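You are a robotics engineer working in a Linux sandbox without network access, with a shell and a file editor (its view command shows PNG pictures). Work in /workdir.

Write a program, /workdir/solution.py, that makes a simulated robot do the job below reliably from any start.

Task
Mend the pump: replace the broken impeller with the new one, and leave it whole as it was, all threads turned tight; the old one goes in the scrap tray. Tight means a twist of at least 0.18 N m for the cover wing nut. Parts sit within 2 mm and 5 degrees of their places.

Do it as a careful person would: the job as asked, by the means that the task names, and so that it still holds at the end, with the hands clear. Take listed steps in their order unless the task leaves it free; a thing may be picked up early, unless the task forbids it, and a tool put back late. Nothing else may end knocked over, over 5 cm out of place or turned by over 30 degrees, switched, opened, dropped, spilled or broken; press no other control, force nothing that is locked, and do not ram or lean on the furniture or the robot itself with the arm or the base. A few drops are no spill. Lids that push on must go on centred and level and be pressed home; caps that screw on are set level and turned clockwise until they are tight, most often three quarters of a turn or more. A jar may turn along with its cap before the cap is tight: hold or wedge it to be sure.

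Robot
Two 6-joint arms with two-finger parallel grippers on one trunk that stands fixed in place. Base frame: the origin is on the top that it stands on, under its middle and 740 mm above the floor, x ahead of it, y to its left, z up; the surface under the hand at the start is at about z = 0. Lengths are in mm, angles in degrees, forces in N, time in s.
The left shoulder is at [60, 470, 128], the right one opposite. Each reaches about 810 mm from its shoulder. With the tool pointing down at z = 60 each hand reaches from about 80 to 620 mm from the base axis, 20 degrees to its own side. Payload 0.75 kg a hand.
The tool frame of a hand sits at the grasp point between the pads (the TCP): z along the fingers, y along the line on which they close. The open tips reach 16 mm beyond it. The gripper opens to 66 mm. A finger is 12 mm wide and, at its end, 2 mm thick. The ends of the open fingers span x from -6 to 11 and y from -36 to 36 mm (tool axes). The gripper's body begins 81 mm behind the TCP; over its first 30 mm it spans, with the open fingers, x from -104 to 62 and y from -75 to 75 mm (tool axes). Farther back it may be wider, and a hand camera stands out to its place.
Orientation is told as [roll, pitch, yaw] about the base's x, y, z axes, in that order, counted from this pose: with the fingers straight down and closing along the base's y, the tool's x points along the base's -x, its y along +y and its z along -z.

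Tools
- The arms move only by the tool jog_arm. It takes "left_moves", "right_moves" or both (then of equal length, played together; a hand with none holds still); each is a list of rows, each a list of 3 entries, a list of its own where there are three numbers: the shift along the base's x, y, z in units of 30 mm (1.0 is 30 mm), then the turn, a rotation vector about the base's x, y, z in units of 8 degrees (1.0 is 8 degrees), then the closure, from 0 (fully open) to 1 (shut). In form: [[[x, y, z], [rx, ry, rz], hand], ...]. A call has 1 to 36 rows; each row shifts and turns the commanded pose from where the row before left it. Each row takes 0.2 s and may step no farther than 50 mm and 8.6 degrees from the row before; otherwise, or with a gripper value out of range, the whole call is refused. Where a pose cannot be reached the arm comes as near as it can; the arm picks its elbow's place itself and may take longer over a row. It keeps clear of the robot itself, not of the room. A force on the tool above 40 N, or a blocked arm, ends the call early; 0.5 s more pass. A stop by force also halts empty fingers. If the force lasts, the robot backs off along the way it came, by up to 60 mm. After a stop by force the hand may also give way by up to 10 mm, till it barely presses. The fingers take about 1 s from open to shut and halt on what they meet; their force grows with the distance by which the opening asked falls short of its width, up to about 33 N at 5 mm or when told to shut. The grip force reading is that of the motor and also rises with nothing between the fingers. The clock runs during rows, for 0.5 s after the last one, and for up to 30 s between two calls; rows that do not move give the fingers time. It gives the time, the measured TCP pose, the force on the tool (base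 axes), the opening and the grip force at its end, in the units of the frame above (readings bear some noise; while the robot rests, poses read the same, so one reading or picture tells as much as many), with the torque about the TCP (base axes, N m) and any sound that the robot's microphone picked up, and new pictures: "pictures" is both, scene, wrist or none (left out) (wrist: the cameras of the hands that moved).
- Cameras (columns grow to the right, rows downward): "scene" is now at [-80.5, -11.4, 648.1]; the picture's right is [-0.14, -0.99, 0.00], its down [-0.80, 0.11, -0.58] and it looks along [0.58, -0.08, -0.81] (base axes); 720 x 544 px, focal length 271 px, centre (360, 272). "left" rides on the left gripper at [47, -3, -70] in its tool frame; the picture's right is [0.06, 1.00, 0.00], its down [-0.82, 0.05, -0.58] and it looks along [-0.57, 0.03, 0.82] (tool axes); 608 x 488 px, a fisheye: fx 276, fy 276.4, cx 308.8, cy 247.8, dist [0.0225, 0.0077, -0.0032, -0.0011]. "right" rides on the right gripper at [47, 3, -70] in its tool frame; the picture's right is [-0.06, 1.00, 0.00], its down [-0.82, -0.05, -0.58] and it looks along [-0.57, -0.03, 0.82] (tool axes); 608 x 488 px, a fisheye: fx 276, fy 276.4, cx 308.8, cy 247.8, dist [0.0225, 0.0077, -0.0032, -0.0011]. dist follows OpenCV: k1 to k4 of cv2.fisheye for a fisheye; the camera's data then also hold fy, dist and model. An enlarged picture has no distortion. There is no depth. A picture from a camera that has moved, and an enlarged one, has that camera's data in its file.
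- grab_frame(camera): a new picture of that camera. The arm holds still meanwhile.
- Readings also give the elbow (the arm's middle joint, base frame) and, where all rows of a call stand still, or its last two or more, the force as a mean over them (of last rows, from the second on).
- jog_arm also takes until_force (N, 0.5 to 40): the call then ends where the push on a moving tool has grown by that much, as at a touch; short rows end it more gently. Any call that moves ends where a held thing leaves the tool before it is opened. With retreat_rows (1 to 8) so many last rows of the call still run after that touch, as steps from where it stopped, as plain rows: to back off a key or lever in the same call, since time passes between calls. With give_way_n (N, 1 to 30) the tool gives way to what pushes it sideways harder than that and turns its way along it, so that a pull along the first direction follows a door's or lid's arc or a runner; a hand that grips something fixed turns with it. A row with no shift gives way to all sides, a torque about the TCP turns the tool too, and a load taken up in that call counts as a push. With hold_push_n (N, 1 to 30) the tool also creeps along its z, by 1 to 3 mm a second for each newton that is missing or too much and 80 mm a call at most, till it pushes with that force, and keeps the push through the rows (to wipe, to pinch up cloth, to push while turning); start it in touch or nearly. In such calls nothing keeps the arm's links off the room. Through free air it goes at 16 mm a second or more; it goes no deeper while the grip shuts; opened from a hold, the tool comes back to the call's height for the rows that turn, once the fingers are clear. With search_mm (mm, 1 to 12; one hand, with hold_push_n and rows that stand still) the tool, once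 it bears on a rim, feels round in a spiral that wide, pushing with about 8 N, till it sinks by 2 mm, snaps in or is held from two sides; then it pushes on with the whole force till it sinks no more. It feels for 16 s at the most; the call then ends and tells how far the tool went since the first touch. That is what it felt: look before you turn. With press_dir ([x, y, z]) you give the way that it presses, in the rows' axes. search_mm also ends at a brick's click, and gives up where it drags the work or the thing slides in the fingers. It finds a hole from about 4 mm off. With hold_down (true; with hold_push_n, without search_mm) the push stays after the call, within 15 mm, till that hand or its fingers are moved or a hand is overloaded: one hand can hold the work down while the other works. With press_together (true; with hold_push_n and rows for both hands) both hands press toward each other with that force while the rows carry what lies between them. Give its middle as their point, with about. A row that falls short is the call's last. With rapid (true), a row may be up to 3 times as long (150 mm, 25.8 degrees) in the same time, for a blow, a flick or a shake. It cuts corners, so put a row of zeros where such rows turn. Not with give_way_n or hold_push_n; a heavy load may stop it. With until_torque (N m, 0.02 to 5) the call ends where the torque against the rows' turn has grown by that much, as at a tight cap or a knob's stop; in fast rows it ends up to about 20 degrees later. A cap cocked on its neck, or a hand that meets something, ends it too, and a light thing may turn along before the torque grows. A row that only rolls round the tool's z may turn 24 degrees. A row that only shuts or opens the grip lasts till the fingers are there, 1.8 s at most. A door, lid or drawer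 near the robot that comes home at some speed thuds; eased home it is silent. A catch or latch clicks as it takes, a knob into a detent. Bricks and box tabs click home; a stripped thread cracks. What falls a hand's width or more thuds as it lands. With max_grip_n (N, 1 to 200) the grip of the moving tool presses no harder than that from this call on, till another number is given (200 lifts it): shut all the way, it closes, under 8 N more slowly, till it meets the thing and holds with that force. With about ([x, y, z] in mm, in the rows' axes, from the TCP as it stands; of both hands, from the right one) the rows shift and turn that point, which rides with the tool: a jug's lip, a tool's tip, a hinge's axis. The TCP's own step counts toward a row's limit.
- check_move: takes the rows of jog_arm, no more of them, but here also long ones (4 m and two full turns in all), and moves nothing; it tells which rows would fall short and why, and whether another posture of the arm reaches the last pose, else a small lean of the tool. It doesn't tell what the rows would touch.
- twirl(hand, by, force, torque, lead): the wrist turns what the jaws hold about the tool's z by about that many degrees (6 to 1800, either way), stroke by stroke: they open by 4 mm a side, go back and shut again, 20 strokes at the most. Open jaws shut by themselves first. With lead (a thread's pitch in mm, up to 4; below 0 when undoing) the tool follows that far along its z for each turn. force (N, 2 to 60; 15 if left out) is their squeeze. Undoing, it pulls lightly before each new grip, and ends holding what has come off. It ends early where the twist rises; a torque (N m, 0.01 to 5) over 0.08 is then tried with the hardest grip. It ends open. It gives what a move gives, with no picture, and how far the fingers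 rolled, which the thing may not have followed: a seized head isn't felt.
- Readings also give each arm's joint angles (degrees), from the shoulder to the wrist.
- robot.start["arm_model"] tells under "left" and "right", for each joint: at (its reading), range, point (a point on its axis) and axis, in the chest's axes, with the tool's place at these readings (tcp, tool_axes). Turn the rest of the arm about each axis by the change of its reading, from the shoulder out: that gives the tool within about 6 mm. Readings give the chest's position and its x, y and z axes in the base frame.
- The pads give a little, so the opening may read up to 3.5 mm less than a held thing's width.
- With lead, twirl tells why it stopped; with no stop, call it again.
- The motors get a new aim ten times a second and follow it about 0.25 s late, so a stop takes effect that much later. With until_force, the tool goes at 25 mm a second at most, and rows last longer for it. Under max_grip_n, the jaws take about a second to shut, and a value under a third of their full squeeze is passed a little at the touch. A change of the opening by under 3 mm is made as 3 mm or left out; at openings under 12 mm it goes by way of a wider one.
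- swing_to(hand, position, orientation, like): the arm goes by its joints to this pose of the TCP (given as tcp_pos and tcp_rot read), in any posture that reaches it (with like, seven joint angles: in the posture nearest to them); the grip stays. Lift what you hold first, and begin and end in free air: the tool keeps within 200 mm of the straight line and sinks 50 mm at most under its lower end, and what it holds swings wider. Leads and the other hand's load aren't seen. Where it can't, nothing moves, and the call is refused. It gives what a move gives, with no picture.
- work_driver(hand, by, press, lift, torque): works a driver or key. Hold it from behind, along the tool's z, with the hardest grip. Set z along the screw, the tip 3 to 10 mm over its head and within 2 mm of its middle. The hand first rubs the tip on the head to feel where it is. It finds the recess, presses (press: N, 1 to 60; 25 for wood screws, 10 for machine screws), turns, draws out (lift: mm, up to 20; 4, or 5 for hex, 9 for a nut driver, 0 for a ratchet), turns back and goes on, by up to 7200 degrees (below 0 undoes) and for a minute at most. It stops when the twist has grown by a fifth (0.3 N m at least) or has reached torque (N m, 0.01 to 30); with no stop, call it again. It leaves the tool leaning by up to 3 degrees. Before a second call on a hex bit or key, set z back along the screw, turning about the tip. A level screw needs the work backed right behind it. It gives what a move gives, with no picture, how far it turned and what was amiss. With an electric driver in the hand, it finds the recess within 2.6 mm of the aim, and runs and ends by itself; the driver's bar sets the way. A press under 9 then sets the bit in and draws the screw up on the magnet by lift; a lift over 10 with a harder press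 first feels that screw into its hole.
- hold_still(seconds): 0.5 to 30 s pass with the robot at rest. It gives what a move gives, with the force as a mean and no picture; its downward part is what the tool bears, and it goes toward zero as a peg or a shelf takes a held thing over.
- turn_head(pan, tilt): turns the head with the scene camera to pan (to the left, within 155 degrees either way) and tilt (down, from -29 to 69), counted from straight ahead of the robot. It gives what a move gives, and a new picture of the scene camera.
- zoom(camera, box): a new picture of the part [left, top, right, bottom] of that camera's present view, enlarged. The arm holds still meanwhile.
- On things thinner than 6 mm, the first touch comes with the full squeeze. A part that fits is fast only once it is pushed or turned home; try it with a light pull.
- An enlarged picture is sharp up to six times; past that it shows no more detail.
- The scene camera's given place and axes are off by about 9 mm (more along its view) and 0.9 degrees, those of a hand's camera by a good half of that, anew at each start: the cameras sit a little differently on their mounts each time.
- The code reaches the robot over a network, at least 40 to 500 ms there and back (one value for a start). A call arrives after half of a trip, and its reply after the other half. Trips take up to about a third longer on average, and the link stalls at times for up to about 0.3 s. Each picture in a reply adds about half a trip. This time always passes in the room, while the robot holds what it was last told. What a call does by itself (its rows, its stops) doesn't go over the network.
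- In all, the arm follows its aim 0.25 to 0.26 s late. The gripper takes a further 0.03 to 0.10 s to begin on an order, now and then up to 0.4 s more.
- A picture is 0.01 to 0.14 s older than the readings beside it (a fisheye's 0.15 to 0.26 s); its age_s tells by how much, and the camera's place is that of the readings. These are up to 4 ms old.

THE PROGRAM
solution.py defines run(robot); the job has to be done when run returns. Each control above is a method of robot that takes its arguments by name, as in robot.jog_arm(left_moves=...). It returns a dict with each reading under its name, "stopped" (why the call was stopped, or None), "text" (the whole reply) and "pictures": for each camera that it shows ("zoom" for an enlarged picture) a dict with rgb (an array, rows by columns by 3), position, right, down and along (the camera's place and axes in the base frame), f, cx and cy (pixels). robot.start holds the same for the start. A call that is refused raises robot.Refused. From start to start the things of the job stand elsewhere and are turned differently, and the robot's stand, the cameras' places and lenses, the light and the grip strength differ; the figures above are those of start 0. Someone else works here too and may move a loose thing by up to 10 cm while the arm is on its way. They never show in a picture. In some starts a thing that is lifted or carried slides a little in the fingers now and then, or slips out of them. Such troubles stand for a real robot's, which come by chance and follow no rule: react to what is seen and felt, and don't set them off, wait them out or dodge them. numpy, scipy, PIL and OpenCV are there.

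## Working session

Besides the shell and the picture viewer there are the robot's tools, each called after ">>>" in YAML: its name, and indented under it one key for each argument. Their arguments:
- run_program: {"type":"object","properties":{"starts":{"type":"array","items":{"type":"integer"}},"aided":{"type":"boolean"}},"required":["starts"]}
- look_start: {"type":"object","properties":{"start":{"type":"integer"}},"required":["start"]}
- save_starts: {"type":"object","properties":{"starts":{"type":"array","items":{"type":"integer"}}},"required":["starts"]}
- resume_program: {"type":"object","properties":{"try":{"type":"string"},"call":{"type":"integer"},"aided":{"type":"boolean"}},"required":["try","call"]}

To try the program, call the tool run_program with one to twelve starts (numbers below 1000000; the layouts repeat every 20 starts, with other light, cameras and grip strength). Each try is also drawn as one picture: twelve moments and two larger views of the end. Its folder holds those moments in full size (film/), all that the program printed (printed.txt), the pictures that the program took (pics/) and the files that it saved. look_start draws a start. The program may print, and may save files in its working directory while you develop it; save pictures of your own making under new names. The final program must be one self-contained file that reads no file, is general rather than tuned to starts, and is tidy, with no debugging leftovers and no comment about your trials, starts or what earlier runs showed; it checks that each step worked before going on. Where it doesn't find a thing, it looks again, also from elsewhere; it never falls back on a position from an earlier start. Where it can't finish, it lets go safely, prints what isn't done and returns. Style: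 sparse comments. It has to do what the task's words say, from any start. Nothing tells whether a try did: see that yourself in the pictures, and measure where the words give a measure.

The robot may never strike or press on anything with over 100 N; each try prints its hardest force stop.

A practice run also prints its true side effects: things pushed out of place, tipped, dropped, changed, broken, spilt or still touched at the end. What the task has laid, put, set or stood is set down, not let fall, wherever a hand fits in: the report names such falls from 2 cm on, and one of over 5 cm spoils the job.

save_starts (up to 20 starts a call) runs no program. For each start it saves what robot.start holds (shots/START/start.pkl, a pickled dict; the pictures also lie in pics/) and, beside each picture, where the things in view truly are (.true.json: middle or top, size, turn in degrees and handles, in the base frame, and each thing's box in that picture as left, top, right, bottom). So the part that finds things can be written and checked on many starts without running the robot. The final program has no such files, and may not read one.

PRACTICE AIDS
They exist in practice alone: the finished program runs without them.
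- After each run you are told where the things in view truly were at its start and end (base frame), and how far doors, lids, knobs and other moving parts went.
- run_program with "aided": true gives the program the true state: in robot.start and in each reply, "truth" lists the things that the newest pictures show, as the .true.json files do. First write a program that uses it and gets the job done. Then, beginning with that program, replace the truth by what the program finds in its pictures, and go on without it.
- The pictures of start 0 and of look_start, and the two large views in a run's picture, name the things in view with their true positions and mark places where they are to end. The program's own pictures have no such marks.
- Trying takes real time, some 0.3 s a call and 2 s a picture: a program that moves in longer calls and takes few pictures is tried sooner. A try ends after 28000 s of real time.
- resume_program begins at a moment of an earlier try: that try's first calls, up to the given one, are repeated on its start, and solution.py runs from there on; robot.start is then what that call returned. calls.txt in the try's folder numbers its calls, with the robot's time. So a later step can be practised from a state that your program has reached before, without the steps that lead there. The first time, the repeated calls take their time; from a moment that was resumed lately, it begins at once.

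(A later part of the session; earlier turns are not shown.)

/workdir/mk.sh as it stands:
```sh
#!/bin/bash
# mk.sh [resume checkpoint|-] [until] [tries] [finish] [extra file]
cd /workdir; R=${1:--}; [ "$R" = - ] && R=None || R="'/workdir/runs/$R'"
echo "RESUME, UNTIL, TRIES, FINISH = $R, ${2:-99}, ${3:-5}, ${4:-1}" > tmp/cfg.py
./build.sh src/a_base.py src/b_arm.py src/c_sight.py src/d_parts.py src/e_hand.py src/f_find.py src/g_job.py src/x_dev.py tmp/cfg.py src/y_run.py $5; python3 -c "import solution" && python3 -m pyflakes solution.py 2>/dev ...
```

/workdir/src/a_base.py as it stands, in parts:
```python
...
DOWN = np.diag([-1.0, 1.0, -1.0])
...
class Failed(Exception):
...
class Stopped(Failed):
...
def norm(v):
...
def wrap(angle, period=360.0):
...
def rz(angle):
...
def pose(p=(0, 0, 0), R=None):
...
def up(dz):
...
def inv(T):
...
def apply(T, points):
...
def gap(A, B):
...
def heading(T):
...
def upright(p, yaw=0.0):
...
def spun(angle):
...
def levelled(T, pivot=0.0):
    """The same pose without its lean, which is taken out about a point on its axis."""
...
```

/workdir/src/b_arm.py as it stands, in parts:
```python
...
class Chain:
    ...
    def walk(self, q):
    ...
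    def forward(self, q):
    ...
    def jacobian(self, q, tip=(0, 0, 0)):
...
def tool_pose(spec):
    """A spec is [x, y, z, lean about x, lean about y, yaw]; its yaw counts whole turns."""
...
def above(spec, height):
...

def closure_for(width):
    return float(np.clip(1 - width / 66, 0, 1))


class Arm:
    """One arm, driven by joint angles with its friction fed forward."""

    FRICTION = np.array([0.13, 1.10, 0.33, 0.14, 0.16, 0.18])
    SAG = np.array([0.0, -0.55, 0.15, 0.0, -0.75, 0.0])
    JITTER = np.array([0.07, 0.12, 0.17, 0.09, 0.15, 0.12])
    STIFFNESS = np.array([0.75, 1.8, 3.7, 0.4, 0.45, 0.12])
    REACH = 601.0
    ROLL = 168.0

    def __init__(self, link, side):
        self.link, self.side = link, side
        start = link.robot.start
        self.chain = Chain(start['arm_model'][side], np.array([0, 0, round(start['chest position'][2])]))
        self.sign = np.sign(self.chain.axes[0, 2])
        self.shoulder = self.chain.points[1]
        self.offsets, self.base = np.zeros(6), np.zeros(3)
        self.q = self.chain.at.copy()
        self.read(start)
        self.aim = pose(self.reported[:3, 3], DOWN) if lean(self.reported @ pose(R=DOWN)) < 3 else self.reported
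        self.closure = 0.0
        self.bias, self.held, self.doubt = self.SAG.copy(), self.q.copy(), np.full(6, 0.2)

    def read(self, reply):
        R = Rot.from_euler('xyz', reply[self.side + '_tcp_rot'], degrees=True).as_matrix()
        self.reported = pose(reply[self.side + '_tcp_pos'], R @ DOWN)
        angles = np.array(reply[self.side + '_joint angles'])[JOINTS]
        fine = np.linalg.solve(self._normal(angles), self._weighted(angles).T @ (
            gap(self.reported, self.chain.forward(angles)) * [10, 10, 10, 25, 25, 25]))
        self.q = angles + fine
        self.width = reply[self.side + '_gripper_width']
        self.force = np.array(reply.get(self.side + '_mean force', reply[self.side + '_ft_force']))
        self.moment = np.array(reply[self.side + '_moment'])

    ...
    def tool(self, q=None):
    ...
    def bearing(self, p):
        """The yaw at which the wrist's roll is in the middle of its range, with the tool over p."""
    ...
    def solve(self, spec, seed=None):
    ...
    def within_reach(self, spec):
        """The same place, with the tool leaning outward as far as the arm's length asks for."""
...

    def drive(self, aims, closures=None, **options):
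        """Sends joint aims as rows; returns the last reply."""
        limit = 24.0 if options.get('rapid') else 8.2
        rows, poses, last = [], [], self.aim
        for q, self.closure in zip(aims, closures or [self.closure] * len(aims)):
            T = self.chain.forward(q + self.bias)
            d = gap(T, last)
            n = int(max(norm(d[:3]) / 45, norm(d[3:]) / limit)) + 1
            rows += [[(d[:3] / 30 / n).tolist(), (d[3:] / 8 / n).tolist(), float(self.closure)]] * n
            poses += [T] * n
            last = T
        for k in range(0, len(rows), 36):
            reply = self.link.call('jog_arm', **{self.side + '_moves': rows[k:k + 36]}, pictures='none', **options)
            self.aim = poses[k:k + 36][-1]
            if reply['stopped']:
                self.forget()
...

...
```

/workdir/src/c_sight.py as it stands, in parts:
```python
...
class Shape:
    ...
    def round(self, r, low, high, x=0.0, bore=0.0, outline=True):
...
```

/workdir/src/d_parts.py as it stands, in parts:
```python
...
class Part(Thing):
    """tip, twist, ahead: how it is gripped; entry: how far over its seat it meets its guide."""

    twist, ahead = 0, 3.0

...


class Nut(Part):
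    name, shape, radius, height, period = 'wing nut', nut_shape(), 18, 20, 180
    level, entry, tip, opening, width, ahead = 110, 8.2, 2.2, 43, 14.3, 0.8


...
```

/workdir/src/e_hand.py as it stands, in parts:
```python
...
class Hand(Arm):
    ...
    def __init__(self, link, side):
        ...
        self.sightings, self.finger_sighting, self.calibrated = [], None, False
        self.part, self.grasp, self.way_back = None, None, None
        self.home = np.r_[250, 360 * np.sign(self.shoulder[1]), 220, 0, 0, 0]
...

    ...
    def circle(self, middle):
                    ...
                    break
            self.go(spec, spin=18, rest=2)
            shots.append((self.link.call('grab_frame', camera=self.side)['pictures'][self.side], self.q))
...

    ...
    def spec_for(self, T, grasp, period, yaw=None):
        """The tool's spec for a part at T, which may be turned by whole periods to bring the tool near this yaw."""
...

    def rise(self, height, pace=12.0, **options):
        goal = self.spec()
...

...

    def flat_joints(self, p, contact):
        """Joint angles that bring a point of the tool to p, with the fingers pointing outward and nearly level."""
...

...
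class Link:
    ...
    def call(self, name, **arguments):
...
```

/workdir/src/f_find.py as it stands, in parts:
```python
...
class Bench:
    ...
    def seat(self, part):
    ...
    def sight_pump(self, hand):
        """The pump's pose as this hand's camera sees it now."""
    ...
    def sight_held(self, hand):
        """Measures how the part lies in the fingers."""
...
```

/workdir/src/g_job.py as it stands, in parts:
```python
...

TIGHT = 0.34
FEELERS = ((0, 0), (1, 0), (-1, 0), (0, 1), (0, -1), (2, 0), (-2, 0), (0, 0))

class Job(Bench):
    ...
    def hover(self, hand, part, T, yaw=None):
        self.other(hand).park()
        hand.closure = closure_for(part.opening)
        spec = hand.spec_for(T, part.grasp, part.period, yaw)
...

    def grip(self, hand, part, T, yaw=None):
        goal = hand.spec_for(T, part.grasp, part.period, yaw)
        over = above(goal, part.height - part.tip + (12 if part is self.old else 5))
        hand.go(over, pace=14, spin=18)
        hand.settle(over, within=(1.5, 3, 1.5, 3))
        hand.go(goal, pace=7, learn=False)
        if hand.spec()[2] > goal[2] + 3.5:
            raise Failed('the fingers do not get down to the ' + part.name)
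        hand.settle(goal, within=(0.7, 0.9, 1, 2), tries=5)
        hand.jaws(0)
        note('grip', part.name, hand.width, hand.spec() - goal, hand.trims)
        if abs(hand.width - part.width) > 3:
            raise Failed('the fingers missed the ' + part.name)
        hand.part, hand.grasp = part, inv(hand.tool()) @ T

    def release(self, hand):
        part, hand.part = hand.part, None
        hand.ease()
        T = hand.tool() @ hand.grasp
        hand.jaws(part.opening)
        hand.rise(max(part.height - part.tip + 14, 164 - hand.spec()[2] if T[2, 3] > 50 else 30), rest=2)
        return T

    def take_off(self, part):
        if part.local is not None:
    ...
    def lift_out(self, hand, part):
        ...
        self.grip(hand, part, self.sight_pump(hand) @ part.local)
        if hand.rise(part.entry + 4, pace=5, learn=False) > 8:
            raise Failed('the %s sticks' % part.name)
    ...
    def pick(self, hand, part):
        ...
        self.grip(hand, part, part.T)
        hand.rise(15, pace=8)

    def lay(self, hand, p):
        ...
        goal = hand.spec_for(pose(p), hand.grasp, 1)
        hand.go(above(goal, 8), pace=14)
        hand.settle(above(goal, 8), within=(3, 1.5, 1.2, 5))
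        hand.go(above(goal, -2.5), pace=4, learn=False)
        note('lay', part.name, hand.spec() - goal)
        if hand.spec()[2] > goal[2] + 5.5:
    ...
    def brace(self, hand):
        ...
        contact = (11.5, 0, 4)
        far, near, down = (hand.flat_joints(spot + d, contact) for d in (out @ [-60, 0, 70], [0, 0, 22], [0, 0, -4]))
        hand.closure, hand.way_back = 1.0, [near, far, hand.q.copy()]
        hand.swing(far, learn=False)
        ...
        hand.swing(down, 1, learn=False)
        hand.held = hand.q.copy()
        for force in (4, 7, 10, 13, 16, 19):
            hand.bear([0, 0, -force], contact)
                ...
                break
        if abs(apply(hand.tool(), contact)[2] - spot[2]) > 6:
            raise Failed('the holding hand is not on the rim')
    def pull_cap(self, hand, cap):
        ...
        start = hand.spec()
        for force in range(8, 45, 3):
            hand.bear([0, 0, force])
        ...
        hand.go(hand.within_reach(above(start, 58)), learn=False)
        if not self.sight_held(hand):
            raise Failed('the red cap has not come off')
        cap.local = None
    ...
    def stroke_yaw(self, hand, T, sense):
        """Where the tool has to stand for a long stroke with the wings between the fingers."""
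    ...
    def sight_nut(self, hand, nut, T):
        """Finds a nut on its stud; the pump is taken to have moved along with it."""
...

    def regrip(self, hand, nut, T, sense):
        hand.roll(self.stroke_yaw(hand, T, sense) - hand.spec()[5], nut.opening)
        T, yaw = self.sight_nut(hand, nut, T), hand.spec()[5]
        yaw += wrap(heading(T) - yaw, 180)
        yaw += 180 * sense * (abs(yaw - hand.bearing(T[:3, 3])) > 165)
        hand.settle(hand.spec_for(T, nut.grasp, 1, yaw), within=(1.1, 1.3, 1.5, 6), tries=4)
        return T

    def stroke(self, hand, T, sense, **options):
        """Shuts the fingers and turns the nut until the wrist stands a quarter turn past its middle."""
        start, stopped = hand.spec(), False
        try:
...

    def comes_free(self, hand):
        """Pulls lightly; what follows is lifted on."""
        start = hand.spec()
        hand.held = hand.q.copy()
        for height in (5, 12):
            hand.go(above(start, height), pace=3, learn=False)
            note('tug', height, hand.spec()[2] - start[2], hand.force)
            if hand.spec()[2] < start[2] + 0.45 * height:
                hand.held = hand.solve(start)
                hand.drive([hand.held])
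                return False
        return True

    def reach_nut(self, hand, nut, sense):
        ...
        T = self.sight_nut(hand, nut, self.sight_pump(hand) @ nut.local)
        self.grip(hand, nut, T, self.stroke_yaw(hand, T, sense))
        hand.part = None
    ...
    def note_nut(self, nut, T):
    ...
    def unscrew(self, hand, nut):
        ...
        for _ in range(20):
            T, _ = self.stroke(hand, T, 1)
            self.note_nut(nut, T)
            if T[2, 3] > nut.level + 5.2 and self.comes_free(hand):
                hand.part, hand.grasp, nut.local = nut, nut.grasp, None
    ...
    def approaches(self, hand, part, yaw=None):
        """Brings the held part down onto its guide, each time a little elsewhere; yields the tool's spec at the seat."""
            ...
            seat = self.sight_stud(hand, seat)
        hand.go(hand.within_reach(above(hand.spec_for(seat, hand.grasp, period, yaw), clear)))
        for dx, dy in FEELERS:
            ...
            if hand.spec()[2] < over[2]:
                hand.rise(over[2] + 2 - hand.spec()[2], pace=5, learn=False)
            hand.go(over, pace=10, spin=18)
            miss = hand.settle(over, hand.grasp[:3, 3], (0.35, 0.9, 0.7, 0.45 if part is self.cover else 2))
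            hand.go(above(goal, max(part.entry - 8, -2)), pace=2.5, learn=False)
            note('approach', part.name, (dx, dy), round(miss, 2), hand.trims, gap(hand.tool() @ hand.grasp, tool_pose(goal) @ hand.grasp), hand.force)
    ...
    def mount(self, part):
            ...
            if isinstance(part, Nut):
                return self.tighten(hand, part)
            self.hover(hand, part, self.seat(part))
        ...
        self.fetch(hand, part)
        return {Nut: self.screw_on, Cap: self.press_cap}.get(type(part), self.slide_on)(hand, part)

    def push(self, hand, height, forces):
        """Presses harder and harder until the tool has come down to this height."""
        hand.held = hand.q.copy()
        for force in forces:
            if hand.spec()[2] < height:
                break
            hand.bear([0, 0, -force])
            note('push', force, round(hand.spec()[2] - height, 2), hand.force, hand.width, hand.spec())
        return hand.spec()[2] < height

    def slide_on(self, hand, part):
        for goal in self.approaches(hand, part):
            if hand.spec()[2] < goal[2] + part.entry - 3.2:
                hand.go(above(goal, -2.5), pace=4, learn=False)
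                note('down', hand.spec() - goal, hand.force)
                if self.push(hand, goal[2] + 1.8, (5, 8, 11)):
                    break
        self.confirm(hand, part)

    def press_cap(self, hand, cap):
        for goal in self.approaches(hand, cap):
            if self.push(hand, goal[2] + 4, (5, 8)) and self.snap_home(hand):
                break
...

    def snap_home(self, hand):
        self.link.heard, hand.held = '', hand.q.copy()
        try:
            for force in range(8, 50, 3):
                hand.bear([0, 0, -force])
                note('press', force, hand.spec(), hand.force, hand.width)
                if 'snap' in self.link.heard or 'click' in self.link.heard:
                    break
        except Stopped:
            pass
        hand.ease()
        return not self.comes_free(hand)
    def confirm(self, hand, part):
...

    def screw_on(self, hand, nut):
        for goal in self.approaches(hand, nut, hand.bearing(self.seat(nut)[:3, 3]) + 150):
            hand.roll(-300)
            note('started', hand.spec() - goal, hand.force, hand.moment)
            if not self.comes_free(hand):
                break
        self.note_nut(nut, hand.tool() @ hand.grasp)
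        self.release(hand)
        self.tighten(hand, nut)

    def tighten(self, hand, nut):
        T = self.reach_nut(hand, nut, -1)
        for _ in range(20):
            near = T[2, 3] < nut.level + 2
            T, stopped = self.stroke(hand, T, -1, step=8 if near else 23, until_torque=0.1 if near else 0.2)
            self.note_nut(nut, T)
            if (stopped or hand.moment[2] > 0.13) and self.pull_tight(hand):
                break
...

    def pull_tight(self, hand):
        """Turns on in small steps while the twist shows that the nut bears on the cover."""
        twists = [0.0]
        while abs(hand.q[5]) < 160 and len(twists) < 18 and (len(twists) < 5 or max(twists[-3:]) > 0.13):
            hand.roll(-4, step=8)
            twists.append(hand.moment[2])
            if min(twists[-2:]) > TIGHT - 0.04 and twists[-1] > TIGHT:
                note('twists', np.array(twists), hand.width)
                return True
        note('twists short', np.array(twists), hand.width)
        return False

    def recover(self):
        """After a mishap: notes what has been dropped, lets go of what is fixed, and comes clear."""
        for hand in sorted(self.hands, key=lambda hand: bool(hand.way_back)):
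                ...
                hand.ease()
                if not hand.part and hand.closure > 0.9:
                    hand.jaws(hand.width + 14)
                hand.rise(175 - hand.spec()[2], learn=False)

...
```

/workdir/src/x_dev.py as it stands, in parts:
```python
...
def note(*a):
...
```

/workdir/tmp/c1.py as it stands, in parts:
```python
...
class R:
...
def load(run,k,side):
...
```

```bash
cd /workdir; cat > tmp/sw3.py <<'E'
import sys;sys.path.insert(0,'tmp')
from c1 import *
D=pickle.load(open('tmp/D.pkl','rb'));D=[d for d in D if d[1][2]<590]
X=np.array([np.r_[d[1],1] for d in D])
for name,y in (('sag2',[d[2][1] for d in D]),('fr2',[d[3][1] for d in D]),('sag3',[d[2][2] for d in D]),('sag5',[d[2][4] for d in D])):
    y=np.array(y)
    for cols in ((0,1,2),(1,2,3),(1,3),(0,2)):
        c=np.linalg.lstsq(X[:,cols],y,rcond=None)[0];print(name,cols,np.round(c*1000,2),(y-X[:,cols]@c).std().round(3))
print(np.mean([d[3] for d in D if d[1][2]<450],0))
for k in (5,6):
  Rr=pickle.load(open('runs/028_start%d/fr.pkl'%k,'rb'));h=Job(R(k)).hands[0]
  for tag in ('still400','still535'):
    g=[r for r in Rr if r[0]==tag];E=np.array([r[1]-r[2] for r in g]);W=np.array([np.r_[r[5],r[4]] for r in g])
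    tau=np.array([-np.degrees(h.chain.jacobian(r[2])[:3].T@r[5])/1000-h.chain.jacobian(r[2])[3:].T@r[4] for r in g])
    print(k,tag)
    for j in range(6):
        c=np.polyfit(E[:,j],tau[:,j],1);print('   ',j,'Nm/deg %.2f zero at %.2f res %.2f  range %.2f %.2f'%(c[0],-c[1]/c[0],(tau[:,j]-np.polyval(c,E[:,j])).std(),tau[:,j].min(),tau[:,j].max()))
    if k==5 and tag=='still400':
        for e,w,t in list(zip(E,W,tau))[:12]: print(e,w,t)
E
python3 tmp/sw3.py
```

```text
sag2 (0, 1, 2) [-0.78 -1.78 -0.71] 0.05
sag2 (1, 2, 3) [ -2.46  -0.75 205.78] 0.051
sag2 (1, 3) [ -3.25 202.36] 0.06
sag2 (0, 2) [-0.94 -2.34] 0.086
fr2 (0, 1, 2) [-1.65  2.86  0.27] 0.08
fr2 (1, 2, 3) [  1.35   0.18 466.71] 0.072
fr2 (1, 3) [  1.54 467.54] 0.073
fr2 (0, 2) [-1.41  2.89] 0.138
sag3 (0, 1, 2) [ 1.29 -0.77 -0.52] 0.075
sag3 (1, 2, 3) [   0.37   -0.45 -347.45] 0.076
sag3 (1, 3) [  -0.1  -349.51] 0.079
sag3 (0, 2) [ 1.23 -1.23] 0.081
sag5 (0, 1, 2) [-0.07  0.85 -0.79] 0.077
sag5 (1, 2, 3) [ 0.77 -0.8  23.4 ] 0.077
sag5 (1, 3) [-0.06 19.77] 0.084
sag5 (0, 2) [ 0.   -0.02] 0.084
[0.18 0.95 0.48 0.19 0.25 0.2 ]
5 still400
    0 Nm/deg 1.03 zero at 0.01 res 0.11  range -0.31 0.30
    1 Nm/deg 0.54 zero at -0.73 res 0.86  range -2.07 1.43
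    2 Nm/deg 5.73 zero at -0.38 res 0.99  range -3.24 3.22
    3 Nm/deg 0.24 zero at 0.03 res 0.10  range -0.19 0.25
    4 Nm/deg 2.41 zero at -0.06 res 1.23  range -2.15 2.53
    5 Nm/deg 0.08 zero at -0.02 res 0.03  range -0.05 0.08
[ 0.07 -0.26 -0.06 -0.2   0.03 -0.06] [-2.01  1.95  0.98 -0.18 -0.07  0.03] [-0.07  0.68 -0.22 -0.12 -0.38 -0.03]
[-0.21 -0.07 -0.64  0.18 -0.02  0.03] [-4.61  4.67  0.3   0.21  0.07 -0.01] [-0.2   0.13 -1.78 -0.01 -1.51  0.01]
[ 0.16 -2.07  0.1  -0.22 -0.18  0.04] [ 7.35 -7.72  1.5   0.11  0.12 -0.03] [0.23 0.1  2.99 0.12 1.96 0.03]
[ 0.06 -1.27 -0.78  0.02 -0.16 -0.34] [-0.93  1.74 -2.75  0.14  0.14  0.02] [ 0.18 -1.24 -1.5   0.06 -0.58 -0.02]
[-0.11 -2.08 -0.16 -0.02  0.42 -0.11] [ 6.99 -8.93  0.58 -0.22 -0.08 -0.02] [-0.17  0.    3.2  -0.14  2.48  0.02]
[-0.18  0.01 -0.92  0.14 -0.02 -0.07] [-6.52  7.05 -2.34  0.19  0.12  0.  ] [-0.23 -0.74 -3.24 -0.05 -2.15 -0.  ]
[ 0.13 -0.6  -0.18 -0.08  0.19  0.1 ] [ 0.57  0.39  0.53 -0.24 -0.09  0.02] [ 0.3   0.45  0.42  0.05  0.26 -0.02]
[-0.13 -0.05 -0.06  0.02 -0.01 -0.03] [ 0.16 -1.04  3.88  0.07  0.07 -0.01] [-0.23  1.43  1.27 -0.11  0.08  0.01]
[-0.11 -1.08 -0.15  0.   -0.03  0.16] [ 0.93 -1.39  0.13 -0.04 -0.12 -0.04] [-0.12  0.1   0.56  0.03  0.44  0.04]
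[ 0.2  -0.4  -0.07 -0.06  0.32  0.01] [ 1.54 -1.63  2.37 -0.14 -0.18  0.02] [ 0.07  1.08  1.47  0.07  0.66 -0.02]
[-0.08 -1.01 -0.05 -0.15 -0.02 -0.03] [ 3.32 -4.7   2.99  0.11  0.16  0.01] [-0.19  0.8   2.12 -0.14  0.95 -0.01]
[ 0.12 -0.78 -0.06  0.07 -0.06  0.39] [ 3.11 -3.71  3.41  0.16  0.11 -0.01] [0.01 1.   2.02 0.02 0.76 0.01]
5 still535
    0 Nm/deg 0.86 zero at 0.03 res 0.10  range -0.30 0.29
    1 Nm/deg -0.16 zero at -4.14 res 1.61  range -2.58 2.27
    2 Nm/deg 3.91 zero at -0.18 res 2.39  range -4.42 4.49
    3 Nm/deg 0.14 zero at 0.02 res 0.06  range -0.13 0.14
    4 Nm/deg 1.31 zero at 0.34 res 2.18  range -3.69 4.31
    5 Nm/deg 0.10 zero at -0.09 res 0.03  range -0.06 0.06
6 still400
    0 Nm/deg 0.91 zero at 0.01 res 0.11  range -0.37 0.28
    1 Nm/deg 0.48 zero at -0.80 res 0.74  range -2.08 1.16
    2 Nm/deg 5.23 zero at -0.31 res 0.97  range -3.11 3.04
    3 Nm/deg 0.12 zero at -0.02 res 0.10  range -0.20 0.23
    4 Nm/deg 1.86 zero at -0.16 res 1.18  range -2.05 2.36
    5 Nm/deg 0.02 zero at -0.26 res 0.03  range -0.07 0.07
6 still535
    0 Nm/deg 1.17 zero at 0.02 res 0.12  range -0.42 0.40
    1 Nm/deg 0.02 zero at 12.11 res 1.49  range -2.45 2.03
    2 Nm/deg 2.56 zero at -0.22 res 2.33  range -4.17 4.40
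    3 Nm/deg 0.18 zero at 0.08 res 0.10  range -0.19 0.16
    4 Nm/deg 0.82 zero at 0.31 res 1.99  range -3.57 3.89
    5 Nm/deg 0.05 zero at -0.05 res 0.03  range -0.07 0.05
```

```bash
cd /workdir; cat > tmp/sw4.py <<'E'
import sys;sys.path.insert(0,'tmp')
from c1 import *
for k in (5,6):
  Rr=pickle.load(open('runs/028_start%d/fr.pkl'%k,'rb'));h=Job(R(k)).hands[0]
  T,_,P=h.chain.walk(h.q);L=norm(P[4]-T[:3,3]);print('L',L)
  for tag in ('still400','still535'):
    g=[r for r in Rr if r[0]==tag];E=np.array([r[1]-r[2] for r in g])
    tau=np.array([-np.degrees(h.chain.jacobian(r[2],(0,0,-L))[:3].T@r[5])/1000-h.chain.jacobian(r[2])[3:].T@r[4] for r in g])
    print(k,tag)
    for j in range(6):
        c=np.polyfit(E[:,j],tau[:,j],1);print('   ',j,'Nm/deg %.2f zero at %.2f res %.2f  range %.2f %.2f'%(c[0],-c[1]/c[0],(tau[:,j]-np.polyval(c,E[:,j])).std(),tau[:,j].min(),tau[:,j].max()))
E
python3 tmp/sw4.py
```

```text
L 199.70851258917028
5 still400
    0 Nm/deg 1.04 zero at 0.01 res 0.11  range -0.31 0.31
    1 Nm/deg 1.63 zero at -0.82 res 0.16  range -2.37 1.43
    2 Nm/deg 2.86 zero at -0.34 res 0.36  range -1.45 1.09
    3 Nm/deg 0.24 zero at 0.01 res 0.04  range -0.10 0.09
    4 Nm/deg 0.63 zero at 0.04 res 0.13  range -0.24 0.26
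    5 Nm/deg 0.08 zero at -0.02 res 0.03  range -0.05 0.08
5 still535
    0 Nm/deg 0.90 zero at 0.02 res 0.11  range -0.32 0.37
    1 Nm/deg 1.63 zero at -1.29 res 0.29  range -2.78 2.09
    2 Nm/deg 0.72 zero at -0.11 res 0.61  range -1.32 1.23
    3 Nm/deg 0.12 zero at 0.01 res 0.04  range -0.07 0.06
    4 Nm/deg 0.35 zero at -0.10 res 0.13  range -0.24 0.26
    5 Nm/deg 0.10 zero at -0.09 res 0.03  range -0.06 0.06
L 199.7177508301735
6 still400
    0 Nm/deg 0.93 zero at 0.01 res 0.11  range -0.37 0.28
    1 Nm/deg 1.62 zero at -0.87 res 0.15  range -2.16 1.25
    2 Nm/deg 2.53 zero at -0.26 res 0.34  range -1.47 1.00
    3 Nm/deg 0.19 zero at 0.02 res 0.05  range -0.08 0.09
    4 Nm/deg 0.70 zero at -0.03 res 0.12  range -0.26 0.23
    5 Nm/deg 0.02 zero at -0.26 res 0.03  range -0.07 0.07
6 still535
    0 Nm/deg 1.23 zero at 0.02 res 0.11  range -0.43 0.38
    1 Nm/deg 1.52 zero at -1.24 res 0.33  range -2.56 1.58
    2 Nm/deg 0.35 zero at -0.10 res 0.58  range -1.16 0.90
    3 Nm/deg 0.19 zero at 0.04 res 0.05  range -0.10 0.09
    4 Nm/deg 0.15 zero at -0.14 res 0.19  range -0.25 0.25
    5 Nm/deg 0.05 zero at -0.05 res 0.03  range -0.07 0.05
```

```bash
cd /workdir; cp -r src old/src_ctx4; python3 - <<'E'
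s=open('src/b_arm.py').read()
a=s.index('class Arm:'); b=s.index('    def read(self, reply):')
s=s[:a]+'''class Arm:
    """One arm, driven by joint angles with its sag and friction fed forward."""

    JITTER = np.array([0.06, 0.12, 0.15, 0.11, 0.17, 0.14])
    STIFFNESS = np.array([1.0, 1.65, 2.8, 0.4, 0.65, 0.12])
    REACH = 601.0
    ROLL = 168.0

    def __init__(self, link, side):
        self.link, self.side = link, side
        start = link.robot.start
        self.chain = Chain(start['arm_model'][side], np.array([0, 0, round(start['chest position'][2])]))
        self.sign = np.sign(self.chain.axes[0, 2])
        self.shoulder = self.chain.points[1]
        self.offsets, self.base = np.zeros(6), np.zeros(3)
        self.read(start)
        self.aim, self.closure = None, 0.0
        self.extra_sag, self.extra_friction = np.zeros(6), np.zeros(6)

'''+s[b:]
a=s.index('    def drive(self')
s=s[:a]+'''    def aim_for(self, q, sense=0.0):
        """The joints' aims at which the arm comes to rest at q; sense is the way in which each joint goes there."""
        T, _, points = self.chain.walk(q)
        elbow, wrist, tip = ([points[2], points[4], T[:3, 3]] - points[1]) @ rz(self.sign * q[0])[:, 0] / 1000
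        sag = [0, -0.78 * elbow - 1.78 * wrist - 0.71 * tip, -0.38, 0, 0.8 * (wrist - tip), 0]
        friction = [0.18, 0.47 + 1.54 * wrist, 0.45, 0.17, 0.22, 0.2]
        return q + sag + self.extra_sag + sense * (friction + self.extra_friction)

    def order(self, name, aim, **arguments):
        self.aim = None
        stopped = self.link.call(name, **arguments)['stopped']
        if stopped:
            raise Stopped(stopped)
        self.aim = aim

    def jump(self, aims):
        T = self.chain.forward(aims)
        self.order('swing_to', T, hand=self.side, position=T[:3, 3].tolist(), like=np.insert(aims, 2, 0).tolist(),
                   orientation=Rot.from_matrix(T[:3, :3] @ DOWN).as_euler('xyz', degrees=True).tolist())

    def play(self, poses):
        """Sends the poses as rows."""
        if self.aim is None:
            self.ease()
        poses = [self.aim] + poses
        steps = [gap(B, A) for A, B in zip(poses, poses[1:])] + [np.zeros(6)]
        rows = [[(d[:3] / 30).tolist(), (d[3:] / 8).tolist(), self.closure] for d in steps]
        for k in range(0, len(rows), 36):
            self.order('jog_arm', poses[:k + 37][-1], **{self.side + '_moves': rows[k:k + 36]},
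                       rapid=len(rows) > 1, pictures='none')

    def jaws(self, width):
        self.closure = float(np.clip(1 - width / 66, 0, 1))
        self.play([])

    def go(self, *specs):
        """A quick, rough move along straight lines."""
        here, q, poses = self.spec(), self.q, []
        for spec in specs:
            d = spec - here
            n = int(max(norm(d[:3]) / 28, norm(d[3:]) / 18)) + 1
            for k in range(1, n + 1):
                last, q = q, self.solve(here + d * k / n, q)
                poses.append(self.chain.forward(self.aim_for(q, np.clip(5 * (q - last), -1, 1))))
            here = here + d
        self.play(poses + poses[-1:])

    def shift(self, q, learn=False):
        """An exact move by the joints; those with nowhere to go rest in the middle of their friction."""
        sense = np.sign(q - self.q) * (np.abs(q - self.q) > 0.02)
        self.jump(self.aim_for(q, sense))
        if learn:
            short = 0.1 * np.clip(q - self.q, -0.4, 0.4)
            self.extra_sag += short * np.abs(sense)
            self.extra_friction += short * sense

    def move(self, spec):
        self.shift(self.solve(spec))

    def glide(self, spec):
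        """An exact and straight move: the friction is taken up first, so that all joints start together."""
        here, sense = self.spec(), np.zeros(6)
        n = int(norm(spec[:3] - here[:3]) / 20) + 1
        for k in range(1, n + 1):
            q = self.solve(here + (spec - here) * k / n)
            last, sense = sense, np.clip(5 * (q - self.q), -1, 1)
            if np.abs(sense - last)[1:3].max() > 0.8:
                self.jump(self.aim_for(self.q, 0.8 * sense))
            self.jump(self.aim_for(q, sense))

    def settle(self, spec, tip=(0, 0, 0), within=(0.4, 1.0, 0.7, 1.0), tries=10):
        """Trims the pose with as few joints as help; within: sideways, height, lean, yaw."""
        goal = tool_pose(spec) @ pose(tip)
        scale = np.array(within, float)[[0, 0, 1, 2, 2, 3]]
        for k in range(tries + 1):
            e = gap(goal, self.tool() @ pose(tip)) / scale
            miss = max(norm(e[:2]), abs(e[2]), norm(e[3:5]), abs(e[5]))
            if k > 2 and norm(e[:3] * scale[:3]) > 5:
                raise Failed('the %s arm is held back' % self.side)
            if miss < 1 + 0.06 * k or k == tries:
                self.trims = k
                return miss
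            J = self.chain.jacobian(self.q + self.offsets, tip) / scale[:, None]
            noise = ((J * self.JITTER) ** 2).sum(0)
            best, step = np.inf, None
            for use in itertools.product((False, True), repeat=6):
                use = np.array(use)
                if use.any():
                    x = np.zeros(6)
                    x[use] = np.linalg.solve(J[:, use].T @ J[:, use] + 0.1 * np.eye(use.sum()), J[:, use].T @ e)
                    cost = ((e - J @ x) ** 2).sum() + noise[use].sum()
                    if cost < best:
                        best, step = cost, x
            self.shift(self.q + step, learn=True)

    def bear(self, force, turn=0.0, tip=(0, 0, 0)):
        """Pulls up with this force (presses down if it is negative) and turns the last joint, counter-clockwise seen
        from above. Returns the share by which the tool has yielded, 1 being as far as in free air."""
        lever, height = np.degrees(self.chain.jacobian(self.q + self.offsets, tip)[2]) / 1000, self.spec()[2]
        effort, spin = force * lever / self.STIFFNESS, np.r_[np.zeros(5), -self.sign * turn]
        self.jump(self.aim_for(self.q + spin, np.clip(10 * lever * np.sign(force) + spin, -1, 1)) + effort)
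        return (self.spec()[2] - height) / (1000 * np.radians(lever) @ effort) if force else 0.0

    def roll(self, turn):
        self.bear(0, turn)

    def ease(self):
        self.bear(0)

'''
a=s.index('def closure_for'); b=s.index('class Arm:')
s=s[:a]+s[b:]
open('src/b_arm.py','w').write(s)

s=open('src/e_hand.py').read()
s=s.replace("self.go(spec, spin=18, rest=2)","self.go(spec)")
a=s.index('    def rise(self'); b=s.index('    def flat_joints')
s=s[:a]+'''    def rise(self, height):
        """Goes straight up; returns by how much it fell short."""
        goal = above(self.spec(), height)
        self.glide(self.within_reach(goal))
        return goal[2] - self.spec()[2]

    def travel(self, goal, skyline=160.0):
        """Goes up, across and down, with all that hangs below the tool over the skyline."""
        here = self.spec()
        hang = max(16.0, self.grasp[2, 3] + 2 if self.part else 0)
        way = [np.r_[spec[:2], max(spec[2], skyline + hang), spec[3:]] for spec in (here, here, goal, goal)]
        if norm(goal[:2] - here[:2]) < 15 and abs(goal[5] - here[5]) < 10:
            way = []
        self.go(*map(self.within_reach, way + [goal]))

    def venture(self, q):
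        """Goes by the joints, and remembers the way back."""
        self.way_back.append(self.q)
        self.shift(q)

    def park(self):
        while self.way_back:
            self.shift(self.way_back[-1])
            self.way_back.pop()
        if norm(self.spec()[:3] - self.home[:3]) > 30:
            self.travel(self.home)

'''+s[b:]
s=s.replace("self.part, self.grasp, self.way_back = None, None, None","self.part, self.grasp, self.way_back = None, None, []")
open('src/e_hand.py','w').write(s)
E
grep -n "held\b\|closure_for\|pace=\|learn=\|spin=\|\.swing\|doubt\|rest=" src/[e-g]*.py | wc -l
```

```text
34
```

```bash
cd /workdir; python3 - <<'E'
import re
s=open('src/b_arm.py').read()
s=s.replace("self.aim, self.closure = None, 0.0","self.aim, self.opening = None, 66")
s=s.replace("(d[3:] / 8).tolist(), self.closure]","(d[3:] / 8).tolist(), max(0.0, 1 - float(self.opening) / 66)]")
s=s.replace("        self.closure = float(np.clip(1 - width / 66, 0, 1))\n","        self.opening = width\n")
s=s.replace("        self.shift(self.solve(spec))","        self.shift(self.solve(self.within_reach(spec)))")
s=s.replace("here, sense = self.spec(), np.zeros(6)\n        n = int(norm(spec[:3]","here, spec, sense = self.spec(), self.within_reach(spec), np.zeros(6)\n        n = int(norm(spec[:3]")
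open('src/b_arm.py','w').write(s)
s=open('src/e_hand.py').read()
s=s.replace("self.glide(self.within_reach(goal))","self.glide(goal)")
open('src/e_hand.py','w').write(s)

s=open('src/g_job.py').read()
def rep(name,new):
    global s
    a=s.index('    def %s('%name); m=re.search(r'\n    def |\n\ndef ',s[a+5:]); b=a+5+m.start()+1
    s=s[:a]+(new.strip('\n')+'\n\n' if new else '')+s[b:].lstrip('\n') if not s[b:].lstrip('\n').startswith('def ') else s[:a]+new.strip('\n')+'\n\n\n'+s[b:].lstrip('\n')
s=s.replace("TIGHT = 0.34\n","BEARING, TIGHT = 0.13, 0.34\n")
s=s.replace("hand.closure = closure_for(part.opening)","hand.opening = part.opening")
rep('grip','''
    def grip(self, hand, part, T, yaw=None):
        goal = hand.spec_for(T, part.grasp, part.period, yaw)
        over = above(goal, part.height - part.tip + (12 if part is self.old else 5))
        hand.move(over)
        hand.settle(over, within=(1.5, 3, 1.5, 3))
        hand.glide(goal)
        if hand.spec()[2] > goal[2] + 3.5:
            raise Failed('the fingers do not get down to the ' + part.name)
        hand.settle(goal, within=(0.7, 0.9, 1, 2), tries=5)
        hand.jaws(0)
        note('grip', part.name, hand.width, hand.spec() - goal, hand.trims)
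        if abs(hand.width - part.width) > 3:
            raise Failed('the fingers missed the ' + part.name)
        hand.part, hand.grasp = part, inv(hand.tool()) @ T
''')
rep('release','''
    def release(self, hand):
        part, hand.part = hand.part, None
        hand.ease()
        T, here = hand.tool() @ hand.grasp, hand.spec()
        hand.jaws(part.opening)
        hand.move(above(here, max(part.height - part.tip + 14, 164 - here[2] if T[2, 3] > 50 else 30)))
        return T
''')
s=s.replace("hand.rise(part.entry + 4, pace=5, learn=False)","hand.rise(part.entry + 4)").replace("hand.rise(15, pace=8)","hand.rise(15)")
s=s.replace("        hand.go(above(goal, 8), pace=14)\n","        hand.move(above(goal, 8))\n").replace("hand.go(above(goal, -2.5), pace=4, learn=False)\n        note('lay'","hand.glide(above(goal, -2))\n        note('lay'")
a=s.index("        hand.closure, hand.way_back = 1.0"); b=s.index("        if abs(apply(hand.tool(), contact)[2] - spot[2]) > 6")
s=s[:a]+'''        hand.jaws(0)
        hand.venture(far)
        hand.venture(near)
        if norm(apply(hand.tool(), contact) - spot - [0, 0, 18]) > 7:
            raise Failed('the holding hand does not get over the rim')
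        hand.venture(down)
        for force in (4, 8, 12, 16, 19):
            hand.bear(-force, tip=contact)
            note('brace', force, apply(hand.tool(), contact) - spot, hand.force)
            if norm(hand.force) > 24:
                break
'''+s[b:]
s=s.replace("(out @ [-60, 0, 70], [0, 0, 22], [0, 0, -4])","(out @ [-60, 0, 70], [0, 0, 18], [0, 0, -2])")
a=s.index("        for force in range(8, 45, 3):"); b=s.index("        if not self.sight_held(hand):\n            raise Failed('the red cap has not")
s=s[:a]+'''        for force in np.arange(6, 34, 2.5):
            hand.bear(force)
            note('pull', force, hand.spec() - start, hand.force, hand.width, holder.force, holder.tool()[2, 3])
            if hand.spec()[2] > start[2] + 9:
                break
        hand.move(above(start, 58))
'''+s[b:]
rep('regrip','''
    def regrip(self, hand, nut, T, sense):
        hand.jaws(nut.opening)
        hand.roll(self.stroke_yaw(hand, T, sense) - hand.spec()[5])
        T, yaw = self.sight_nut(hand, nut, T), hand.spec()[5]
        yaw += wrap(heading(T) - yaw, 180)
        yaw += 180 * sense * (abs(yaw - hand.bearing(T[:3, 3])) > 165)
        hand.settle(hand.spec_for(nut.off_the_cover(T), nut.grasp, 1, yaw), within=(1.0, 1.1, 1.3, 6), tries=4)
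        hand.jaws(0)
        return T
''')
rep('stroke','''
    def wind(self, hand, yaw, step, force=0.0):
        """Turns the tool to this yaw in steps; tells whether the twist has risen on the way."""
        for _ in range(int(abs(yaw - hand.spec()[5]) / step) + 1):
            hand.bear(force, np.clip(yaw - hand.spec()[5], -step, step))
            if abs(hand.moment[2]) > BEARING:
                return True
        return False

    def stroke(self, hand, nut, T, sense, step):
        """Turns the nut until the wrist stands a quarter turn past its middle, or the twist rises."""
        start = hand.spec()
        bears = self.wind(hand, hand.bearing(start) + 90 * sense, step)
        turned = hand.spec()[5] - start[5]
        note('stroke', round(turned), hand.width, (hand.spec() - start)[:5], hand.moment[2], hand.trims, 'z', T[2, 3] - 110)
        T = T @ upright((0, 0, turned / 360), turned)
        self.note_nut(nut, T)
        return T, bears
''')
rep('comes_free','''
    def comes_free(self, hand):
        """Pulls more lightly than would tip the pump; what follows is lifted on."""
        start = hand.spec()
        share = hand.bear(4.5)
        note('tug', share, hand.spec() - start, hand.force)
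        if share > 0.35:
            hand.move(above(start, 16))
            return True
        hand.bear(-0.5 if hand.spec()[2] > start[2] + 1 else 0)
        return False
''')
s=s.replace("self.grip(hand, nut, T, self.stroke_yaw(hand, T, sense))","self.grip(hand, nut, nut.off_the_cover(T), self.stroke_yaw(hand, T, sense))")
s=s.replace('''            T, _ = self.stroke(hand, T, 1)
            self.note_nut(nut, T)
''','''            T, _ = self.stroke(hand, nut, T, 1, 270 if T[2, 3] < nut.level + 5.5 else 65)
''')
s=s.replace("hand.go(hand.within_reach(above(hand.spec_for(seat, hand.grasp, period, yaw), clear)))","hand.move(above(hand.spec_for(seat, hand.grasp, period, yaw), clear))")
s=s.replace('''                hand.rise(over[2] + 2 - hand.spec()[2], pace=5, learn=False)
            hand.go(over, pace=10, spin=18)
''','''                hand.rise(over[2] + 1 - hand.spec()[2])
            else:
                hand.glide(above(over, 1))
''')
s=s.replace("hand.go(above(goal, max(part.entry - 8, -2)), pace=2.5, learn=False)","hand.glide(above(goal, part.entry - part.bite))")
s=s.replace("                return self.tighten(hand, part)","                return self.tighten(hand, part, self.reach_nut(hand, part, -1))")
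s=s.replace('''        hand.held = hand.q.copy()
        for force in forces:''','''        for force in forces:''').replace("hand.bear([0, 0, -force])\n            note('push'","hand.bear(-force)\n            note('push'")
rep('slide_on','''
    def slide_on(self, hand, part):
        for goal in self.approaches(hand, part):
            if self.push(hand, goal[2] + part.entry - 2.8, (2, 4)):
                hand.glide(above(goal, -0.5))
                note('down', hand.spec() - goal, hand.force)
                if self.push(hand, goal[2] + 1.5, (3, 6, 9)):
                    break
        self.confirm(hand, part)
''')
s=s.replace("self.push(hand, goal[2] + 4, (5, 8))","self.push(hand, goal[2] + 4.5, (3, 6))")
rep('snap_home','''
    def snap_home(self, hand):
        self.link.heard = ''
        for force in range(6, 31, 3):
            hand.bear(-force)
            note('press', force, hand.spec(), hand.force, hand.width)
            if 'snap' in self.link.heard or 'click' in self.link.heard:
                return True
        hand.ease()
        return not self.comes_free(hand)
''')
rep('screw_on','''
    def screw_on(self, hand, nut):
        middle = hand.bearing(self.seat(nut)[:3, 3])
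        for goal in self.approaches(hand, nut, middle + 160):
            hand.bear(-2.5)
            note('rests', hand.spec() - goal)
            cocked = self.wind(hand, middle - 160, 55, -2.5)
            note('started', cocked, hand.spec() - goal, hand.force, hand.moment)
            if cocked:
                hand.roll(middle + 160 - hand.spec()[5])
            if not self.comes_free(hand):
                break
        hand.part, T = None, hand.tool() @ hand.grasp
        self.note_nut(nut, T)
        self.tighten(hand, nut, self.regrip(hand, nut, levelled(T, 5), -1))
''')
rep('tighten','''
    def tighten(self, hand, nut, T):
        for _ in range(20):
            height = T[2, 3] - nut.level
            T, bears = self.stroke(hand, nut, T, -1, 18 if height < 1.4 else 270 if height < 5.5 else 65)
            if bears and self.pull_tight(hand):
                break
            T = self.regrip(hand, nut, T @ spun(wrap(hand.spec()[5] - heading(T), 180)), -1)
        else:
            raise Failed('the wing nut does not get tight')
        hand.roll(3)
        hand.jaws(nut.opening)
        hand.move(above(hand.spec(), 35))
        self.sight_nut(hand, nut, T)
        rise = nut.local[2, 3] - self.sight_pump(hand)[2, 3] - nut.level
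        note('tight', rise, heading(nut.local))
        if rise > 1.8:
            raise Failed('the wing nut is not down on the cover')
''')
rep('pull_tight','''
    def pull_tight(self, hand):
        """Turns on in small steps while the twist shows that the nut bears on the cover."""
        twists = [hand.moment[2]]
        while abs(hand.q[5]) < 160 and len(twists) < 20 and (len(twists) < 3 or max(twists[-2:]) > BEARING):
            hand.roll(-6)
            twists.append(hand.moment[2])
            if min(twists[-2:]) > TIGHT - 0.05 and twists[-1] > TIGHT:
                note('twists', np.array(twists), hand.width)
                return True
        note('twists short', np.array(twists), hand.width)
        hand.ease()
        return False
''')
s=s.replace("hand.closure > 0.9","hand.opening == 0").replace("hand.rise(175 - hand.spec()[2], learn=False)","hand.rise(175 - hand.spec()[2])")
open('src/g_job.py','w').write(s)
s=open('src/d_parts.py').read()
s=s.replace('''entry: how far over its seat it meets its guide."""

    twist, ahead = 0, 3.0''','''entry: how far over its seat it meets its guide;
    bite: how far it goes on from there unhindered."""

    twist, ahead, bite = 0, 3.0, 4.5''')
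s=s.replace('''level, entry, tip, opening, width, ahead = 110, 8.2, 2.2, 43, 14.3, 0.8
''','''level, entry, tip, opening, width, ahead, bite = 110, 8.2, 2.2, 43, 14.3, 0.8, 1.2

    def off_the_cover(self, T):
        return up(max(self.level + 1.3 - T[2, 3], 0)) @ T
''')
open('src/d_parts.py','w').write(s)
E
grep -n "\.held\b\|closure\|pace=\|learn=False\|spin=\|\.swing\|doubt\|rest=" src/[b-g]*.py; ./mk.sh - 99 3 1; sed -n '/def brace/,/def pull_cap/p;/def recover/,$p' src/g_job.py
```

```text
src/b_arm.py:177:    def shift(self, q, learn=False):
    def brace(self, hand):
        """Lays the shut fingers across the housing's rim, clear of the studs, and presses the pump down."""
        centre, out, best = self.pump.T[:3, 3], rz(hand.bearing(self.pump.T[:3, 3])), -np.inf
        for side in np.arange(-32, 33, 4.0):
            p = centre + out @ [-np.sqrt(41 ** 2 - side ** 2), side, 105]
            studs = (apply(self.pump.T, [[60, 0, 0], [-60, 0, 0]]) - p) @ out
            room = min(abs(across) if along < 10 else 99 for along, across, _ in studs)
            merit = min(room, 22) - abs(side) / 200 - np.abs(apply(inv(self.pump.T), p)[:2] / (80, 60)).max()
            if merit > best:
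                best, spot = merit, p
        contact = (11.5, 0, 4)
        far, near, down = (hand.flat_joints(spot + d, contact) for d in (out @ [-60, 0, 70], [0, 0, 18], [0, 0, -2]))
        hand.jaws(0)
        hand.venture(far)
        hand.venture(near)
        if norm(apply(hand.tool(), contact) - spot - [0, 0, 18]) > 7:
            raise Failed('the holding hand does not get over the rim')
        hand.venture(down)
        for force in (4, 8, 12, 16, 19):
            hand.bear(-force, tip=contact)
            note('brace', force, apply(hand.tool(), contact) - spot, hand.force)
            if norm(hand.force) > 24:
                break
        if abs(apply(hand.tool(), contact)[2] - spot[2]) > 6:
            raise Failed('the holding hand is not on the rim')

    def pull_cap(self, hand, cap):
    def recover(self):
        """After a mishap: notes what has been dropped, lets go of what is fixed, and comes clear."""
        for hand in sorted(self.hands, key=lambda hand: bool(hand.way_back)):
            part = hand.part
            if part and part.local is None and hand.width < part.width - 5:
                part.T, part.lost, hand.part = upright(hand.tool()[:3, 3] * [1, 1, 0]), True, None
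            elif part and part.local is not None:
                hand.part = None
            if hand.way_back:
                hand.park()
            elif hand.spec()[2] < 170:
                hand.ease()
                if not hand.part and hand.opening == 0:
                    hand.jaws(hand.width + 14)
                hand.rise(175 - hand.spec()[2])

    def persist(self, step, part, tries=5):
        for attempt in range(tries):
            try:
                if attempt:
                    self.recover()
                step(part)
                return True
            except (Failed, self.link.robot.Refused) as why:
                print('Trouble:', why)
                note('TROUBLE', why)
        return False

    def finish(self, _):
        for hand in self.hands:
            if hand.part:
                self.lay(hand, self.free_spot(hand.part, [hand]))
            hand.park()


def run(robot):
    job = Job(robot)
    steps = job.steps()
    while steps and job.persist(*steps[0][1:]):
        del steps[0]
    if steps:
        job.persist(lambda _: job.recover(), None, 2)
        print('Not done: ' + '; '.join(text for text, _, _ in steps))
    job.persist(job.finish, None, 3)
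```

>>> run_program:
  starts: [5,6]

```text
start 5: the program ran to its end; ended at 199 s after 140 calls; force stops 2, the hardest at 40 N; side effects: none; picture: runs/031_start5/film.png
truly, at the start (base frame, mm): drain pump middle [347.0, 42.0, 59.0], turned -97.0 degrees; new impeller middle [395.0, -167.0, 16.0], turned -93.0 degrees; pump cover middle [338.0, 43.0, 125.0], turned -97.0 degrees; cover wing nut middle [345.0, 103.0, 120.0], turned -97.0 degrees; cover wing nut middle [331.0, -16.0, 120.0], turned -97.0 degrees; scrap tray top [340.0, 240.0, 4.0], turned -104.0 degrees; scrap tray middle [340.0, 240.0, 18.0], turned -104.0 degrees; blue parts tray middle [348.0, -215.0, 8.0], turned -93.0 degrees; drain pump leaflet middle [591.0, 1.0, 133.0], turned -90.0 degrees; yellow t-shirt middle [436.0, 487.0, 34.0], its own corners (two of the hem, then the upper outer ends) [[437.0, 418.0, 2.0], [437.0, 474.0, 1.0], [530.0, 515.0, 1.0], [355.0, 428.0, 5.0]], the middle of its top edge [442.0, 578.0, 2.0], 21% lying open
truly, at the end (base frame, mm): drain pump middle [314.0, -4.0, 59.0], turned -104.0 degrees; new impeller middle [395.0, -167.0, 16.0], turned -93.0 degrees; lint screen middle [304.0, -3.0, 112.0], turned -101.0 degrees; pump cover middle [305.0, -2.0, 125.0], turned -104.0 degrees; cover wing nut middle [319.0, 56.0, 120.0], turned -104.0 degrees; cover wing nut middle [290.0, -60.0, 125.0], turned -139.0 degrees; scrap tray top [340.0, 240.0, 4.0], turned -104.0 degrees; scrap tray middle [340.0, 240.0, 18.0], turned -104.0 degrees; blue parts tray middle [348.0, -215.0, 8.0], turned -93.0 degrees; yellow t-shirt middle [436.0, 487.0, 34.0], its own corners (two of the hem, then the upper outer ends) [[437.0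, 418.0, 2.0], [437.0, 474.0, 1.0], [530.0, 515.0, 1.0], [355.0, 428.0, 5.0]], the middle of its top edge [442.0, 578.0, 2.0], 21% lying open
Trouble: stopped in row 3 (left hand): the force on the tool passed its limit at 40 N (the readings are from after the stop); the commanded pose is now the measured one
Trouble: stopped in row 4 (left hand): the force on the tool passed its limit at 40 N (the readings are from after the stop); the commanded pose is now the measured one
Trouble: stopped in row 1 (left hand): the held thing left the tool; the commanded pose is now the measured one
Not done: take off the wing nut

start 6: the program ran to its end; ended at 809 s after 535 calls; force stops 0; side effects: none; picture: runs/031_start6/film.png
truly, at the start (base frame, mm): drain pump middle [334.0, -55.0, 59.0], turned -109.0 degrees; new impeller middle [325.0, -250.0, 16.0], turned -90.0 degrees; pump cover middle [325.0, -52.0, 125.0], turned -109.0 degrees; cover wing nut middle [345.0, 4.0, 120.0], turned -109.0 degrees; cover wing nut middle [306.0, -109.0, 120.0], turned -109.0 degrees; scrap tray top [308.0, 183.0, 4.0], turned -119.0 degrees; scrap tray middle [308.0, 183.0, 18.0], turned -119.0 degrees; blue parts tray middle [280.0, -300.0, 8.0], turned -90.0 degrees; drain pump leaflet middle [545.0, -89.0, 133.0], turned -88.0 degrees; yellow t-shirt middle [387.0, 436.0, 34.0], its own corners (two of the hem, then the upper outer ends) [[387.0, 367.0, 2.0], [387.0, 424.0, 1.0], [480.0, 465.0, 1.0], [305.0, 377.0, 5.0]], the middle of its top edge [392.0, 527.0, 2.0], 21% lying open
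truly, at the end (base frame, mm): drain pump middle [328.0, -63.0, 59.0], turned -111.0 degrees; lint screen middle [318.0, -60.0, 112.0], turned -111.0 degrees; pump cover middle [14.0, -107.0, 20.0], turned -5.0 degrees; shaft cap middle [319.0, -60.0, 91.0], turned 8.0 degrees; cover wing nut middle [184.0, 181.0, 10.0], turned -63.0 degrees; cover wing nut middle [170.0, -90.0, 10.0], turned -109.0 degrees; broken impeller middle [307.0, 183.0, 16.0], turned -65.0 degrees; scrap tray top [308.0, 183.0, 4.0], turned -119.0 degrees; blue parts tray middle [280.0, -300.0, 8.0], turned -90.0 degrees; yellow t-shirt middle [387.0, 436.0, 34.0], its own corners (two of the hem, then the upper outer ends) [[387.0, 367.0, 2.0], [387.0, 424.0, 1.0], [480.0, 465.0, 1.0], [305.0, 377.0, 5.0]], the middle of its top edge [392.0, 527.0, 2.0], 21% lying open; scrap tray middle [308.0, 183.0, 18.0], turned -119.0 degrees; drain pump leaflet middle [545.0, -89.0, 133.0], turned -88.0 degrees
Trouble: the lint screen does not sit in its place
Trouble: the cover is not where it was
Trouble: it found no way there; nothing moved
Trouble: it found no way there; nothing moved
Not done: fit the cover
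```

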